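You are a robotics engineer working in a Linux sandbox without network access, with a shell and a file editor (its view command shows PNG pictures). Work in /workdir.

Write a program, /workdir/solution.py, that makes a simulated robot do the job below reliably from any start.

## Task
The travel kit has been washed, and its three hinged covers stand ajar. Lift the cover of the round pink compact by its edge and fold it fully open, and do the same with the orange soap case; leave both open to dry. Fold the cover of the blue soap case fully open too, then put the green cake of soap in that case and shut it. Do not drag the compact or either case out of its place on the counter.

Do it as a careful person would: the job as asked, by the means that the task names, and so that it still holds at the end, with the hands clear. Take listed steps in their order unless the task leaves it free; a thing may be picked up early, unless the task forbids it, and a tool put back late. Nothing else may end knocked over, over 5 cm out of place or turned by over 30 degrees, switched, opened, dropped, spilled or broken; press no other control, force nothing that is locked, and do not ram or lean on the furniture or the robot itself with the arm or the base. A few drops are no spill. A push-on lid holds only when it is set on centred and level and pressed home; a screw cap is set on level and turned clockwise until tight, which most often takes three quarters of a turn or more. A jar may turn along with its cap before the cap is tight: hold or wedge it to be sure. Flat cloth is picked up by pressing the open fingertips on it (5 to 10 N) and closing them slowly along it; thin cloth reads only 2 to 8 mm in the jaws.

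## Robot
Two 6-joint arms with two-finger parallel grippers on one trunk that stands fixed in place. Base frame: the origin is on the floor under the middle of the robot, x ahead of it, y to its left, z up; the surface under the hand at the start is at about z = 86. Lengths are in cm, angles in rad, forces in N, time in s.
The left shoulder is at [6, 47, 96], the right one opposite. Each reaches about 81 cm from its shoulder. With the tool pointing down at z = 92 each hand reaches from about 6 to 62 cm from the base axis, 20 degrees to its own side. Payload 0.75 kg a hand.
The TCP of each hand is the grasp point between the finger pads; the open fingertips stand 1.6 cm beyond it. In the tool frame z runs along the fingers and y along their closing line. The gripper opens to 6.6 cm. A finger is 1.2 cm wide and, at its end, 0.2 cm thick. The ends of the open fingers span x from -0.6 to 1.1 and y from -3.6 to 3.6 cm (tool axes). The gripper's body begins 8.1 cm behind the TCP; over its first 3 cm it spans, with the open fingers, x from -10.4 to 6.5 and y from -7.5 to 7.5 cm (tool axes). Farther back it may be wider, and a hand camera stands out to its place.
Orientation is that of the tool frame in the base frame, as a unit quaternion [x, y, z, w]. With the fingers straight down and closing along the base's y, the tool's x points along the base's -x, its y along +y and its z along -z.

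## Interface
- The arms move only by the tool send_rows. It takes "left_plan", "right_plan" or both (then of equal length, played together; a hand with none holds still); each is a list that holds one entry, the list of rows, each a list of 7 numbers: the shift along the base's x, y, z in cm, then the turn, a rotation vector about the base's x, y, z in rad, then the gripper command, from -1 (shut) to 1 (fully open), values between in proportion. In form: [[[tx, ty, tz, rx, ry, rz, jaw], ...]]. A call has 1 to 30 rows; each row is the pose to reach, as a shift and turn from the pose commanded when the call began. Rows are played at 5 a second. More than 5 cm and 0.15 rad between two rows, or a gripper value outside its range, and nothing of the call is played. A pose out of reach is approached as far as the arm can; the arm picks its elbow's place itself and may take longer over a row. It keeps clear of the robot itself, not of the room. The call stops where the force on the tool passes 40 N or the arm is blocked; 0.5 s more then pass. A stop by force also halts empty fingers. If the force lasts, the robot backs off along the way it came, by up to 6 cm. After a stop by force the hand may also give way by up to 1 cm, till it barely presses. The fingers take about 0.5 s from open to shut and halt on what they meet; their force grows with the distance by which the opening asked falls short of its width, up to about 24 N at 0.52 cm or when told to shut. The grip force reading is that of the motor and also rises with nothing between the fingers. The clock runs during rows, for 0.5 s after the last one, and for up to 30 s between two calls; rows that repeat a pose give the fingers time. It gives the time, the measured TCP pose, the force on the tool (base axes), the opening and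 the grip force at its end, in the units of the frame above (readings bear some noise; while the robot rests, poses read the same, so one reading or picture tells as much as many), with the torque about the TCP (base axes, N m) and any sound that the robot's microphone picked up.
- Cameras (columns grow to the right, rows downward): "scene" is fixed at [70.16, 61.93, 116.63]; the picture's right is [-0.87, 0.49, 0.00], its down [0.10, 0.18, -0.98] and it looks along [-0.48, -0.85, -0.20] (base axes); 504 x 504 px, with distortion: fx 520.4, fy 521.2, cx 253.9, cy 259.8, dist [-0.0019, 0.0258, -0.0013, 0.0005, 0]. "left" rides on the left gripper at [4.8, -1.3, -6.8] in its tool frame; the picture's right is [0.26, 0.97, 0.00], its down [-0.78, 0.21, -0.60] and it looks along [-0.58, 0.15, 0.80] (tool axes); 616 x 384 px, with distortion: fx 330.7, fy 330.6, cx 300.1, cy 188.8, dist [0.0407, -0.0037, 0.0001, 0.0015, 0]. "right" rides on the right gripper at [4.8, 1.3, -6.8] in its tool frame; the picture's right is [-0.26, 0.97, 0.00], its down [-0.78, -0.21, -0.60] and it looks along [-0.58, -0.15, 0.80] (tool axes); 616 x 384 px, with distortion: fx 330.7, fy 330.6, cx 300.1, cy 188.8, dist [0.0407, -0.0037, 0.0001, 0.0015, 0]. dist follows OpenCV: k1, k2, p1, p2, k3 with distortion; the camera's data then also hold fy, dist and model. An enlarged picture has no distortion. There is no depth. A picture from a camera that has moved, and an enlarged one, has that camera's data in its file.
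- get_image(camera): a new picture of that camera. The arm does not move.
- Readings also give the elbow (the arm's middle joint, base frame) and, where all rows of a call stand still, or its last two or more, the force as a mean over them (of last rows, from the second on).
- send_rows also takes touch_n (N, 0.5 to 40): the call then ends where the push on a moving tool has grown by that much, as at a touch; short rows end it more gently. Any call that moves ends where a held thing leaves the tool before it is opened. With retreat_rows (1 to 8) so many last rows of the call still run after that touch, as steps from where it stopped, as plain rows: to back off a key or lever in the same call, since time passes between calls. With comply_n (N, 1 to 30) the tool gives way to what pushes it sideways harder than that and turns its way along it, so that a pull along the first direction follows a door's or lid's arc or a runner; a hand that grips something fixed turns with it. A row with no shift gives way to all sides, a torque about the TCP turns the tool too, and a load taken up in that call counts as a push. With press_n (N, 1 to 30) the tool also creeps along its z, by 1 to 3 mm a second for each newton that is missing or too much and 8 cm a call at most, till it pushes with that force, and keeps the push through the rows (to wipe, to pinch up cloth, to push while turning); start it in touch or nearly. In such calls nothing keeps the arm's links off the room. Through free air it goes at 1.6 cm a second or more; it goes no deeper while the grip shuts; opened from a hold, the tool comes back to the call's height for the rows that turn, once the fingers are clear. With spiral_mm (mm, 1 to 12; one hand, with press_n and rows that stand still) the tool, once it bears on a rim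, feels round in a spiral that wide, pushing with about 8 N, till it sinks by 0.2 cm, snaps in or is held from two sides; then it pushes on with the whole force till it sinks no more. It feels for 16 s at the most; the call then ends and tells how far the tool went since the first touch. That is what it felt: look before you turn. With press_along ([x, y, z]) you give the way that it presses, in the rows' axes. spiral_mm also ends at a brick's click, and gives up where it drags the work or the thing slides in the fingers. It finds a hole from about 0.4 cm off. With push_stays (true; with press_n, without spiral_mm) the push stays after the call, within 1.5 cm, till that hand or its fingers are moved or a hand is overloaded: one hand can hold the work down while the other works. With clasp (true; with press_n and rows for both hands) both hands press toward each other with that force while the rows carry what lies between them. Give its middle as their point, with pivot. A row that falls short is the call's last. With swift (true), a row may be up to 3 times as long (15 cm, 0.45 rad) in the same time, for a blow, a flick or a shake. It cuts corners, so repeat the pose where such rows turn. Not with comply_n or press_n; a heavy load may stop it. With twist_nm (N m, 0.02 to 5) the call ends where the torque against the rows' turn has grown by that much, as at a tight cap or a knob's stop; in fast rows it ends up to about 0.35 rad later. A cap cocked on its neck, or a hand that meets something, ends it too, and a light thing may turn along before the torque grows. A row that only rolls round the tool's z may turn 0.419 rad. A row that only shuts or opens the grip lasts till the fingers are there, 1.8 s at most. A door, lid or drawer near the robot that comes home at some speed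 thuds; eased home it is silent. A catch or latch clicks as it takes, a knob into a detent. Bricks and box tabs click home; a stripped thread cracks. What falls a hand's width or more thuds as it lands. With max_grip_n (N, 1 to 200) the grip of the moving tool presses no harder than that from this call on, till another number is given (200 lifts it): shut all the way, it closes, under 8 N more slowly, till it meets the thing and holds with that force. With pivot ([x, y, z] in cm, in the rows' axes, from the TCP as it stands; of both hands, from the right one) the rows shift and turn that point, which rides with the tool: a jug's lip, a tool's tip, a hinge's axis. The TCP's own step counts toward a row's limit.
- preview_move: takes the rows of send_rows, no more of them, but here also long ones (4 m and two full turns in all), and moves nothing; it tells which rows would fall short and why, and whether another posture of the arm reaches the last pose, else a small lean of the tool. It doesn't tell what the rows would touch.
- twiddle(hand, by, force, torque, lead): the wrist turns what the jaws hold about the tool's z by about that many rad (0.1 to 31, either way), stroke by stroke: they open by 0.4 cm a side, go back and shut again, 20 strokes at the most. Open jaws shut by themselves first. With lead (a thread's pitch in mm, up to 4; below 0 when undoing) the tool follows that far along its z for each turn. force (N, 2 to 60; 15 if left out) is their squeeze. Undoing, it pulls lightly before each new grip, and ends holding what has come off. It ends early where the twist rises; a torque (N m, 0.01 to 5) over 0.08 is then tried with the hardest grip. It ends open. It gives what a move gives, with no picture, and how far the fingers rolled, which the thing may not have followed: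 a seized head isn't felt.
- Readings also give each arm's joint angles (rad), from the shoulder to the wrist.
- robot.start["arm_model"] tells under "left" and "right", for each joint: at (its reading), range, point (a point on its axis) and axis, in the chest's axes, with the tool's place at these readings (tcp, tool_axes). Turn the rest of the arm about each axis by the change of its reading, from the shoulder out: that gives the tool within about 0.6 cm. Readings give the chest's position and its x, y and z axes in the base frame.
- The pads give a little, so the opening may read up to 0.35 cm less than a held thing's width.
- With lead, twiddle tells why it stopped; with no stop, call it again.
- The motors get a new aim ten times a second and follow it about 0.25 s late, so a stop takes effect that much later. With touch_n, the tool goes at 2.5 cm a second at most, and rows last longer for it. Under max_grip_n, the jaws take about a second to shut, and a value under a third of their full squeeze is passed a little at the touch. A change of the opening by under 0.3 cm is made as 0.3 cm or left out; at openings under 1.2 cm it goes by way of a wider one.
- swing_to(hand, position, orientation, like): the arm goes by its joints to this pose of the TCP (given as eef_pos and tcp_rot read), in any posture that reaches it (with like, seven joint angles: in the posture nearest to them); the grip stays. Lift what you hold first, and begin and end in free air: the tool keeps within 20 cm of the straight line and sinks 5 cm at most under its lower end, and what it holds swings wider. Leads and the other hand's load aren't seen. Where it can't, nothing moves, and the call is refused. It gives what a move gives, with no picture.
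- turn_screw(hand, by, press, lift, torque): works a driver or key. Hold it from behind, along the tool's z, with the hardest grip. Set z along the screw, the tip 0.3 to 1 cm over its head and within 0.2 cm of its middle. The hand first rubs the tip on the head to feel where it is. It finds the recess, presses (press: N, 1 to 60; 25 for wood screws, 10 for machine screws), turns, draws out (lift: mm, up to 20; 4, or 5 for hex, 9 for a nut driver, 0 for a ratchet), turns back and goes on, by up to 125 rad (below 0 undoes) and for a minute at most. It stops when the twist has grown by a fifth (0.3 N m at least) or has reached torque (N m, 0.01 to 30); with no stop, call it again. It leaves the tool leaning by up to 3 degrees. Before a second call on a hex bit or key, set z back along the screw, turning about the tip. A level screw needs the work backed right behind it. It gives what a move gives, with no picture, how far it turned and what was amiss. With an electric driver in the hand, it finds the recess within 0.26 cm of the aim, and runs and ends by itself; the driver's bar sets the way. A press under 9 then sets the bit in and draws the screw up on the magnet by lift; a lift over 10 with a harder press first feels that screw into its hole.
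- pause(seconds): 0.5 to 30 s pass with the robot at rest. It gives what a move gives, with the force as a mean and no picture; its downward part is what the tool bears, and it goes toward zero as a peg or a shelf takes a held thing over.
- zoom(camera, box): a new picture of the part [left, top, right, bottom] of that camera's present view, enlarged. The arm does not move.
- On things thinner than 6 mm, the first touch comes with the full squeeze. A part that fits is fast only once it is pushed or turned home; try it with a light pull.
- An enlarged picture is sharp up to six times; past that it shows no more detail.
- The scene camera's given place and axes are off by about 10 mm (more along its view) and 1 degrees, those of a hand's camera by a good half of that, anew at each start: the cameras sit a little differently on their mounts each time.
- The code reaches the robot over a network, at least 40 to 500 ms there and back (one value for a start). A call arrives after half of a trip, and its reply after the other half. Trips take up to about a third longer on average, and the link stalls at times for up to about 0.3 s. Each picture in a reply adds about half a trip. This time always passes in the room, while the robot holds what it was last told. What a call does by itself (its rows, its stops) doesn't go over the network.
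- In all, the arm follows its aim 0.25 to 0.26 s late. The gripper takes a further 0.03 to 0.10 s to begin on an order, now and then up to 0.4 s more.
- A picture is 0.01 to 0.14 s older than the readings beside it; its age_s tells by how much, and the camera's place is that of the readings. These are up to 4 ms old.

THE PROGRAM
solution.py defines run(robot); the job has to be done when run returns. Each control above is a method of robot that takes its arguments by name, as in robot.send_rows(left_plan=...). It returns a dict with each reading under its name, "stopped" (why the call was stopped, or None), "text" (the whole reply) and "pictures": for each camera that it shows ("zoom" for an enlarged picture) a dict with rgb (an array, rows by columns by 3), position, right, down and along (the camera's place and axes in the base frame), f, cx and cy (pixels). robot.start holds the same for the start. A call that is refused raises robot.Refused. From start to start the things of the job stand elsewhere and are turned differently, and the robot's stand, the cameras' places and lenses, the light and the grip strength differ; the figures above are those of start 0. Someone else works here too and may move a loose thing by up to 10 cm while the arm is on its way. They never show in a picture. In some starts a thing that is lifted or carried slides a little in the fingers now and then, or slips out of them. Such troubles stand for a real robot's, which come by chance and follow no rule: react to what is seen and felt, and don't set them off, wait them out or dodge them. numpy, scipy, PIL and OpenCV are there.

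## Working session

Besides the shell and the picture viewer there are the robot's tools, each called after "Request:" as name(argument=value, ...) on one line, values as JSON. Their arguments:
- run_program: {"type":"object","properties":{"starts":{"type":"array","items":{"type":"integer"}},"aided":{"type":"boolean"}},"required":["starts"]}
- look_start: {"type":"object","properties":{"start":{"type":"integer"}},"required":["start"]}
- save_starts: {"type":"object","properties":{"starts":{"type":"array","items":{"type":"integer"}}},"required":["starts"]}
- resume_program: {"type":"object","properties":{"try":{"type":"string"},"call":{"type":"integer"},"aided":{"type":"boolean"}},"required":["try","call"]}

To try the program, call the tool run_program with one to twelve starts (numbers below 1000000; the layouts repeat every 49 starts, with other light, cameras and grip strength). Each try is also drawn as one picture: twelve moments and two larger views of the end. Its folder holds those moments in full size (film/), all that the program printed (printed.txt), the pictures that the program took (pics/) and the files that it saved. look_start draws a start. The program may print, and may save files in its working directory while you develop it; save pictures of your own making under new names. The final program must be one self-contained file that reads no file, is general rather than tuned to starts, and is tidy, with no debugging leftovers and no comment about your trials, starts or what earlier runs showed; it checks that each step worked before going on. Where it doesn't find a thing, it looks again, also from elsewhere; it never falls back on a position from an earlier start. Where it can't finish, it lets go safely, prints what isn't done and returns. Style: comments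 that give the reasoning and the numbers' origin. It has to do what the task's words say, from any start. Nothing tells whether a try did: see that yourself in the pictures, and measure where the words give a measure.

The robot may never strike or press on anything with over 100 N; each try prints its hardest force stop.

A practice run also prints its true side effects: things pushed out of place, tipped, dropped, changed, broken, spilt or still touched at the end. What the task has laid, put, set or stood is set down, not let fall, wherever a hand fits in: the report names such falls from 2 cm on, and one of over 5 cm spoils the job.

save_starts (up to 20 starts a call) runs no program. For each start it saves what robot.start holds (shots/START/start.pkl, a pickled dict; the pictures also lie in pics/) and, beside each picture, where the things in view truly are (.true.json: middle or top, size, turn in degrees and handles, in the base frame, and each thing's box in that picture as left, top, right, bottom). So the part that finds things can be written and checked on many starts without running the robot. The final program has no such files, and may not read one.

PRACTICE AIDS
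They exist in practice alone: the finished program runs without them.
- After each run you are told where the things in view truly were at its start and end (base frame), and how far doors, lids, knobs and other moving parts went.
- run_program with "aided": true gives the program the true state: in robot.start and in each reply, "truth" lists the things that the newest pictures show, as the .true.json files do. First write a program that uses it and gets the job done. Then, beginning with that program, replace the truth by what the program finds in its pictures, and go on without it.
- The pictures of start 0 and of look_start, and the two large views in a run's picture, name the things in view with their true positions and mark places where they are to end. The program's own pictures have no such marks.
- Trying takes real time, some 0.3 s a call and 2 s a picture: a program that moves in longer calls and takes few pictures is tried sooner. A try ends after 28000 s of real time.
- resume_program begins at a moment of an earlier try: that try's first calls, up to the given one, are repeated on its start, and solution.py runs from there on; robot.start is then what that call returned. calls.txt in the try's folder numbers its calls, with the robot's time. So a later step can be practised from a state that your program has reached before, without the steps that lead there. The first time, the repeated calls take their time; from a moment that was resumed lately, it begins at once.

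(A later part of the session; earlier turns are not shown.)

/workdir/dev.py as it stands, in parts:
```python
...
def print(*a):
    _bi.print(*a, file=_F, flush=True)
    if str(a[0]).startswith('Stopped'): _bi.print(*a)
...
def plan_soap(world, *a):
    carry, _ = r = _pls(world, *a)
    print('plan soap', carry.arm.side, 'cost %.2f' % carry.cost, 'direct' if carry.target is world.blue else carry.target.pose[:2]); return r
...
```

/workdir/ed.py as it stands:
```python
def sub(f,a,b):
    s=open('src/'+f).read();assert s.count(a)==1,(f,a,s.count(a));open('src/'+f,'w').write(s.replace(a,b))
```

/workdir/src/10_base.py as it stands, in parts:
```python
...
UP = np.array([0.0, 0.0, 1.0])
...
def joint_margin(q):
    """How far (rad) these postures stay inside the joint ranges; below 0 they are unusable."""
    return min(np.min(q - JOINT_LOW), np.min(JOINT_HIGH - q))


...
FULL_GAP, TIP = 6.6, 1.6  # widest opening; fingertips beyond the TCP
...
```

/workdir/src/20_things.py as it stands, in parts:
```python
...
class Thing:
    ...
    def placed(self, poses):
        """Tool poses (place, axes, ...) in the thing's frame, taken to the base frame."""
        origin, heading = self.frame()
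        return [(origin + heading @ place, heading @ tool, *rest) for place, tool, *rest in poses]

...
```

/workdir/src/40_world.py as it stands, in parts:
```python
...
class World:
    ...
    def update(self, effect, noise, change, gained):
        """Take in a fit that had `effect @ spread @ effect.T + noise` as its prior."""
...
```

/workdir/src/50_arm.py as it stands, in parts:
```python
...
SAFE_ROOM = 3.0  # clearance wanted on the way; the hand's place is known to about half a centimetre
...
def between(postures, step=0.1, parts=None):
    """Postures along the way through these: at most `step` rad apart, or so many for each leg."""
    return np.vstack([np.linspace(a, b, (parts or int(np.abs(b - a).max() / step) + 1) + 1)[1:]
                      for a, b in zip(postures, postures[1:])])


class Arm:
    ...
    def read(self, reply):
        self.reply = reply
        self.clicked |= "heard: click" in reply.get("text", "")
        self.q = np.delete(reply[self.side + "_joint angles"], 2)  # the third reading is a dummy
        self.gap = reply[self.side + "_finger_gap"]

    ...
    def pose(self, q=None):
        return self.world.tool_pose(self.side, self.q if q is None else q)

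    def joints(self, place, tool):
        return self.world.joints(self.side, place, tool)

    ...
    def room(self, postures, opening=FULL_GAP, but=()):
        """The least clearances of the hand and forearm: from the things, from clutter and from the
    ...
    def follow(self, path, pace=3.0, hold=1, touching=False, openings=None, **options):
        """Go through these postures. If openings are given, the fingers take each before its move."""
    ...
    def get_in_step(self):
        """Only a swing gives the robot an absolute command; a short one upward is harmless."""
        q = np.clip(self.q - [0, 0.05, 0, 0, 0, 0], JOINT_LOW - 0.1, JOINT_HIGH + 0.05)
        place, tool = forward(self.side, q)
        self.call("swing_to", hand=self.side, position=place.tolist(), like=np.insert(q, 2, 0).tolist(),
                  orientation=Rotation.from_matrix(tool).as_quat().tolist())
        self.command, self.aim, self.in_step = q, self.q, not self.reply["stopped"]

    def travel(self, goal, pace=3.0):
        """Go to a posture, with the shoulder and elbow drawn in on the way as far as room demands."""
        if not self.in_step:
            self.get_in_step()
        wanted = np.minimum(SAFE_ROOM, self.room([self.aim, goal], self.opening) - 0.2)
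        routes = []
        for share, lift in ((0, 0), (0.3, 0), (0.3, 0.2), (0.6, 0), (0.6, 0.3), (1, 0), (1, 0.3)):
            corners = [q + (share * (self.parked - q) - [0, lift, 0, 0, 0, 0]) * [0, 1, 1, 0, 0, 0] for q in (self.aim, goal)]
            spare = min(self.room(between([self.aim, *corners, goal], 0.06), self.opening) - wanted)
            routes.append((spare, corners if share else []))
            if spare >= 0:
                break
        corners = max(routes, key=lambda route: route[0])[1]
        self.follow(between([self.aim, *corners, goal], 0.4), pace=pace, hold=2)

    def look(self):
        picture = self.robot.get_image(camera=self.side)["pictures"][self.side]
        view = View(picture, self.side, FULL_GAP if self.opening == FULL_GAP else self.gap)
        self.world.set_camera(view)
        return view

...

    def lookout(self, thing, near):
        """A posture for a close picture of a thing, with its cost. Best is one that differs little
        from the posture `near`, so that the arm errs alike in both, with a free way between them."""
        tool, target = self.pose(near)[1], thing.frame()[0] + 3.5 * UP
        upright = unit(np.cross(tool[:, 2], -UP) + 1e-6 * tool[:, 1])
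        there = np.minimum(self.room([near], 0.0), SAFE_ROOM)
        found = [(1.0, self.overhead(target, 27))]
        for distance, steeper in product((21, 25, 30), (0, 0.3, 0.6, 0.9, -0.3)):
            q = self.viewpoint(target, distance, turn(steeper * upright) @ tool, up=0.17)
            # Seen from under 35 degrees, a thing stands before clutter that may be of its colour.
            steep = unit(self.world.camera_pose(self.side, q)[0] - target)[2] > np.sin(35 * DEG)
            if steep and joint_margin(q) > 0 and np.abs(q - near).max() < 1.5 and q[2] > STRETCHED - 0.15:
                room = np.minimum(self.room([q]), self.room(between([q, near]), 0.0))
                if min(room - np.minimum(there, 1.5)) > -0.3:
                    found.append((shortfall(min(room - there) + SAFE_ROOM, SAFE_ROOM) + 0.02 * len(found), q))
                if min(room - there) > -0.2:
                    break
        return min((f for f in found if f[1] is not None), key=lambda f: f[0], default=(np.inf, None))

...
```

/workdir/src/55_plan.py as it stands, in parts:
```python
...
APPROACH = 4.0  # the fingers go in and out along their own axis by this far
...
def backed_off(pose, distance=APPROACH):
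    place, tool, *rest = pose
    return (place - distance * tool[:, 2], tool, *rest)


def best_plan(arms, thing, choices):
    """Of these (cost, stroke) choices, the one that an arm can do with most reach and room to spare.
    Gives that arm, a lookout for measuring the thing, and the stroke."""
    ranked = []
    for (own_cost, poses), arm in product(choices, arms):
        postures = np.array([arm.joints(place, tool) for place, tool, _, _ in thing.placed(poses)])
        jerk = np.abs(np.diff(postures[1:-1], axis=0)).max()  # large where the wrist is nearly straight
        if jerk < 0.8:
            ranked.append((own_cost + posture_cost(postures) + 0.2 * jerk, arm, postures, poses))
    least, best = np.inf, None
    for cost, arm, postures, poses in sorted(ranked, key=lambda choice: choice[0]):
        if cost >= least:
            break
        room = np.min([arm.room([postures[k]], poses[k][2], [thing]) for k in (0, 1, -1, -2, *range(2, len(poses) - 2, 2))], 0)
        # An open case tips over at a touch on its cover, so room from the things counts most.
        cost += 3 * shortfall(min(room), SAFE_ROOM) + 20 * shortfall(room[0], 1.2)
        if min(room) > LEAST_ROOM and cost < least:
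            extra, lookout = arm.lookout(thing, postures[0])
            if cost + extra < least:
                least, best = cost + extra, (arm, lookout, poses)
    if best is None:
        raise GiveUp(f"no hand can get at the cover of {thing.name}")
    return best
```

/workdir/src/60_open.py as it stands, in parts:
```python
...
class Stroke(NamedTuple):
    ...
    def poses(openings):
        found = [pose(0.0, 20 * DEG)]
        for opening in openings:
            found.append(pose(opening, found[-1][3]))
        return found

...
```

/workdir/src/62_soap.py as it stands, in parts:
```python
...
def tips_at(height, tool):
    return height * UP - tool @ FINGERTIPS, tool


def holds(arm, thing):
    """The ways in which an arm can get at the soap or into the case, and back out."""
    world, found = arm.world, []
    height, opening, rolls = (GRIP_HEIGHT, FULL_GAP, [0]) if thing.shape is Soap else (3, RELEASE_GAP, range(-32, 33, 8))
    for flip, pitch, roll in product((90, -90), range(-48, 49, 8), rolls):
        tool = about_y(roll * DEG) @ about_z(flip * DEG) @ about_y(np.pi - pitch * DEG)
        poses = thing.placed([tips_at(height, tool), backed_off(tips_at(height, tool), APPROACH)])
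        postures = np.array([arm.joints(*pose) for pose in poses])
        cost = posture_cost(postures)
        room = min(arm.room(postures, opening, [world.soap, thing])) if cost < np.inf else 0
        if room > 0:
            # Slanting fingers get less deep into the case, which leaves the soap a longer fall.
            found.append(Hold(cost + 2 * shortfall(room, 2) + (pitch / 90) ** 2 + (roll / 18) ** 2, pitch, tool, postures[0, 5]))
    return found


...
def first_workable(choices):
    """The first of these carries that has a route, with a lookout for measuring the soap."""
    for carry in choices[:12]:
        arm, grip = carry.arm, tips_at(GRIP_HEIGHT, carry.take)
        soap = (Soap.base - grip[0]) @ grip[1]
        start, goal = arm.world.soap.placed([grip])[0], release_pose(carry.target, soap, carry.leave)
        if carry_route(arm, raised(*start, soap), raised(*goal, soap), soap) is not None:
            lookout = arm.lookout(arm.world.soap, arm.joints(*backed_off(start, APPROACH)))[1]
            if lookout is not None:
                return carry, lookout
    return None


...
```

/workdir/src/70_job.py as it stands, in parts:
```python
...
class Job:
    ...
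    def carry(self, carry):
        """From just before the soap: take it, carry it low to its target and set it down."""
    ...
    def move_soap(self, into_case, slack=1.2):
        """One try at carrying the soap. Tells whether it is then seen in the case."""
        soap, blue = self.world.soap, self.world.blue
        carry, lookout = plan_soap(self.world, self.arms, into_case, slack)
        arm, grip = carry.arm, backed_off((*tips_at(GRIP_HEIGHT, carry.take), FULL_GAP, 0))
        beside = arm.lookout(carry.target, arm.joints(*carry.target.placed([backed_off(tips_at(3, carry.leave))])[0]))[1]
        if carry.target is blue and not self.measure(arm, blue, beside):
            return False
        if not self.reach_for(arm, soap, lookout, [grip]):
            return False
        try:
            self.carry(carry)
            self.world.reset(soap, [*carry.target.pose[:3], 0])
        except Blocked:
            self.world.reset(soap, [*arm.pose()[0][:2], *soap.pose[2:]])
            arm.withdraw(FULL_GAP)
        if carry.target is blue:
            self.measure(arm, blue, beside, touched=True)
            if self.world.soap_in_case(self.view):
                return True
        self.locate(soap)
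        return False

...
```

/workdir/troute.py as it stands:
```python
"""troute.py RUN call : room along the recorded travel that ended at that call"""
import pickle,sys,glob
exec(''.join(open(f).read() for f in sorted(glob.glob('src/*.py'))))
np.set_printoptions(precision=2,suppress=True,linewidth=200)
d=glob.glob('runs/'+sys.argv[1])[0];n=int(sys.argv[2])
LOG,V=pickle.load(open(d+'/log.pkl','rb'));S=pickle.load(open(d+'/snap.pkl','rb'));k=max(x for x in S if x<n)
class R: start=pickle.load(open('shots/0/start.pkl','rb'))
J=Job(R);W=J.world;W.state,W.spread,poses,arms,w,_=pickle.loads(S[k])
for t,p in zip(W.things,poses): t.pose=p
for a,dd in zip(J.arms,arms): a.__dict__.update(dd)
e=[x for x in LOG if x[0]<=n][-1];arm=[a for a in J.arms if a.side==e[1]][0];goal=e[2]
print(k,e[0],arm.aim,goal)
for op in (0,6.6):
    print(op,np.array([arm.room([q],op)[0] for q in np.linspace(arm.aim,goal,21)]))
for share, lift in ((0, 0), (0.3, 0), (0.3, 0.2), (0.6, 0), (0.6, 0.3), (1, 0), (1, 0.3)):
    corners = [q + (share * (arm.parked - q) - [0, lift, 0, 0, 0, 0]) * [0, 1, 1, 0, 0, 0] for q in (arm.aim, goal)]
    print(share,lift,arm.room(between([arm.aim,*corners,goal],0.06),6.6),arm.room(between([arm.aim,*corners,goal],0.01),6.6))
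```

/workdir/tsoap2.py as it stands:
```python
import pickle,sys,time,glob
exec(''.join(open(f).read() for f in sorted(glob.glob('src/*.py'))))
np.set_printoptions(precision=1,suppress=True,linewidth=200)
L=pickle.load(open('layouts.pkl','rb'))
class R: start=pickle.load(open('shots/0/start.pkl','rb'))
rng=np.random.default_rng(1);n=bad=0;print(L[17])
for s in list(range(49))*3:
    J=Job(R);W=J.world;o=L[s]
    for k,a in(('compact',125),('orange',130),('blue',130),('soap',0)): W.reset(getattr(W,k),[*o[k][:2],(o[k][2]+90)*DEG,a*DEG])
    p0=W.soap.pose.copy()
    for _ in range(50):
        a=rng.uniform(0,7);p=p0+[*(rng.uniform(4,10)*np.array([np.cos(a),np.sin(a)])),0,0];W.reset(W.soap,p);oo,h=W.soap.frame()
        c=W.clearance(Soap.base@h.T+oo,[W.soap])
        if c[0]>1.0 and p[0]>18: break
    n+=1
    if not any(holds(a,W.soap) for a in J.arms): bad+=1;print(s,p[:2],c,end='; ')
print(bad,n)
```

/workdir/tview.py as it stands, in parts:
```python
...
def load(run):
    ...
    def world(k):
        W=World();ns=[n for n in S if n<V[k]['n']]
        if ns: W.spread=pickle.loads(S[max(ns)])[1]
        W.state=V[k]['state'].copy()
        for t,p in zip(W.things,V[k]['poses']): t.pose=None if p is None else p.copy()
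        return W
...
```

```bash
cd /workdir && python3 - <<'E'
from ed import sub
s=open('src/50_arm.py').read()
a=s.index('    def travel(self');b=s.index('    def look(self)')
s=s[:a]+'''    def retreats(self, q):
        """Postures ever farther back from this one: along the fingers and up, then with the shoulder
        and elbow drawn in."""
        place, tool = self.pose(q)
        for back, up in ((0, 0), (3, 0), (3, 3), (0, 5)):
            near = self.joints(place - back * tool[:, 2] + up * UP, tool)
            yield near if joint_margin(near) > 0 and np.abs(near - q).max() < 0.8 else q
        for share, lift in ((0.3, 0), (0.3, 0.2), (0.6, 0), (0.6, 0.3), (1, 0), (1, 0.3)):
            yield q + (share * (self.parked - q) - [0, lift, 0, 0, 0, 0]) * [0, 1, 1, 0, 0, 0]

    def route(self, start, goal, opening):
        """The shortest of some ways between two postures that has as much room as its ends, or else
        the one with most room. Room from the things counts most, for theirs is measured exactly."""
        wanted = np.clip(self.room([start, goal], opening) - 0.2, 0.2, SAFE_ROOM)
        routes = []
        for corners in zip(self.retreats(start), self.retreats(goal)):
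            route = [start, *corners, goal] if routes else [start, goal]
            lacking = np.maximum(wanted - self.room(between(route, 0.04), opening), 0)
            routes.append(([3, 1, 1] @ (lacking / np.maximum(wanted, 1)) ** 2, route))
            if not lacking.any():
                break
        return min(routes, key=lambda entry: entry[0])[1]

    def travel(self, goal, pace=3.0):
        if not self.in_step:
            self.get_in_step()
        self.follow(between(self.route(self.aim, goal, self.opening), 0.4), pace=pace, hold=2)

'''+s[b:]
open('src/50_arm.py','w').write(s)
sub('50_arm.py','def lookout(self, thing, near):','def lookout(self, thing, near, opening):')
sub('50_arm.py','''from the posture `near`, so that the arm errs alike in both, with a free way between them."""''','''from the posture `near`, so that the arm errs alike in both, and from where the hand has a
        free way to it with this opening."""''')
sub('50_arm.py','self.room([near], 0.0)','self.room([near], opening)')
sub('50_arm.py','self.room(between([q, near]), 0.0)','self.room(between([q, near], 0.06), opening)')
sub('55_plan.py','arm.lookout(thing, postures[0])','arm.lookout(thing, postures[0], poses[0][2])')
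sub('62_soap.py','arm.joints(*backed_off(start, APPROACH)))[1]','arm.joints(*backed_off(start)), FULL_GAP)[1]')
sub('62_soap.py','backed_off(tips_at(height, tool), APPROACH)','backed_off(tips_at(height, tool))')
sub('70_job.py','''        beside = arm.lookout(carry.target, arm.joints(*carry.target.placed([backed_off(tips_at(3, carry.leave))])[0]))[1]
''','''        over_target, = carry.target.placed([backed_off(tips_at(3, carry.leave))])
        _, beside = arm.lookout(carry.target, arm.joints(*over_target), FULL_GAP)
''')
E
cat >> troute.py <<'E'
import time;t=time.time();r=arm.route(arm.aim,goal,arm.opening);print(len(r),arm.opening,arm.room(between(r,0.01),arm.opening),time.time()-t)
E
python3 troute.py 037_start147 156 | tail -1; python3 troute.py 037_start147 162 | tail -1
cat > troutes.py <<'E'
"""troutes.py RUNPREFIX : least room of the new routes for all recorded travels that start at a snapshot"""
import pickle,sys,glob
exec(''.join(open(f).read() for f in sorted(glob.glob('src/*.py'))))
np.set_printoptions(precision=1,suppress=True,linewidth=200)
class R: start=pickle.load(open('shots/0/start.pkl','rb'))
for d in sorted(glob.glob('runs/'+sys.argv[1]+'*')):
  LOG,V=pickle.load(open(d+'/log.pkl','rb'));S=pickle.load(open(d+'/snap.pkl','rb'));out=[]
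  for k in S:
    J=Job(R);W=J.world;W.state,W.spread,poses,arms,w,_=pickle.loads(S[k])
    for t,p in zip(W.things,poses): t.pose=p
    for a,dd in zip(J.arms,arms): a.__dict__.update(dd)
    nx=[x for x in LOG if x[0]>k]
    if not nx or nx[0][1]!=w: continue
    arm=[a for a in J.arms if a.side==w][0];op=[v for v in V if v and v['n']>k];op=op[0]['gap'] if op and op[0]['n']==nx[0][0]+1 else 6.6
    r=arm.route(arm.aim,nx[0][2],op);m=arm.room(between(r,0.02),op);ends=arm.room([r[0],r[-1]],op)
    if min(m)<1.0: out.append('#%d n%d %s ends %s'%(k,len(r),m,ends))
  print(d[5:],*out,sep=' | ')
E
timeout 500 python3 troutes.py 037
```

```text
4 6.6 [2.03 4.29 5.92] 0.6713352203369141
4 6.6 [1.13 4.31 5.87] 0.6134316921234131
037_start147
037_start148
037_start169
037_start170
037_start171
037_start172
037_start173
037_start174
037_start177
037_start178
```

```bash
cd /workdir && python3 - <<'E'
from ed import sub
sub('62_soap.py','''    """The first of these carries that has a route, with a lookout for measuring the soap."""''','''    """The first of these carries that has a route, with lookouts for measuring the soap and the target."""''')
sub('62_soap.py','''            lookout = arm.lookout(arm.world.soap, arm.joints(*backed_off(start)), FULL_GAP)[1]
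            if lookout is not None:
                return carry, lookout
''','''            lookouts = [arm.lookout(thing, arm.joints(*backed_off(pose)), FULL_GAP)[1]
                        for thing, pose in ((arm.world.soap, start), (carry.target, goal))]
            if all(lookout is not None for lookout in lookouts):
                return carry, *lookouts
''')
sub('70_job.py','''        over_target, = carry.target.placed([backed_off(tips_at(3, carry.leave))])
        _, beside = arm.lookout(carry.target, arm.joints(*over_target), FULL_GAP)
''','')
sub('70_job.py','carry, lookout = plan_soap','carry, lookout, beside = plan_soap')
E
sed -i 's/carry, _ = r = _pls/carry, *_ = r = _pls/' dev.py; grep -n "plan_soap\|lookout" tsoap.py tsoap2.py | head; ./build.sh dev; (timeout 280 python3 tplan.py 17 20 21 28 29 32 33 > /tmp/p0.txt &) ; timeout 280 python3 tplan.py 38 40 42 43 47 48; sleep 10; cat /tmp/p0.txt
```

```text
tsoap.py:13:        c,lk=plan_soap(W,J.arms,not early,1.2);W.blue.pose[3]=130*DEG;g=tips_at(GRIP_HEIGHT,c.take);soap=(Soap.base-g[0])@g[1];p,T=release_pose(c.target,soap,c.leave);z=(soap@T.T+p)[:,2]
38 | r0+ b62 | l0- b12 | l4- b6 | l3- b102 e0.38 | r7+ b68
40 | r0+ b62 | l0- b12 | l4- b6 | r3+ b74 r0.1 j0.7 | r7- b68
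42 | r0+ b50 | l0- b6 | l4+ b0 | l0+ b18 | l5+ b28 r0.6 e0.45
43 | r0+ b62 | l0- b12 | l4- b6 | r3+ b78 r0.8 e0.48 | l7+ b124
47 | r0+ b62 | l0- b12 | l4- b6 | l0- b0 r0.9 e0.69 | l8- b110 r1.2
48 | r0+ b62 | l0- b12 | l4- b6 | r3+ b102 r-0.3 e0.55 j0.6 | l8+ b124 e0.45 j0.8 c0.1
17 | r0+ b62 | l0- b12 | l4- b6 | l1+ b53 r1.0 | r6+ b82
20 | r0+ b56 | l0- b6 | l4+ b0 | l1+ b53 r0.0 e0.60 | l10+ b61
21 | r0+ b56 | l0- b6 | l4- b6 | l1+ b33 | l5+ b28 r1.0 e0.68
28 | r0+ b62 | l0- b12 | l4- b6 | l3+ b90 r1.4 e0.63 | r9+ b103 r0.6 e0.49
29 | r0+ b56 G105 | l0- b6 | l4- b6 | r0+ b0 | r5- b28 r1.1 e0.33
32 | r0+ b62 | l0- b12 | l4- b6 | l3- b82 r1.0 | l6- b68
33 | r0+ b56 | l0- b6 | l4+ b0 | r2+ b61 r0.2 e0.41 | r9+ b54 r0.0
```

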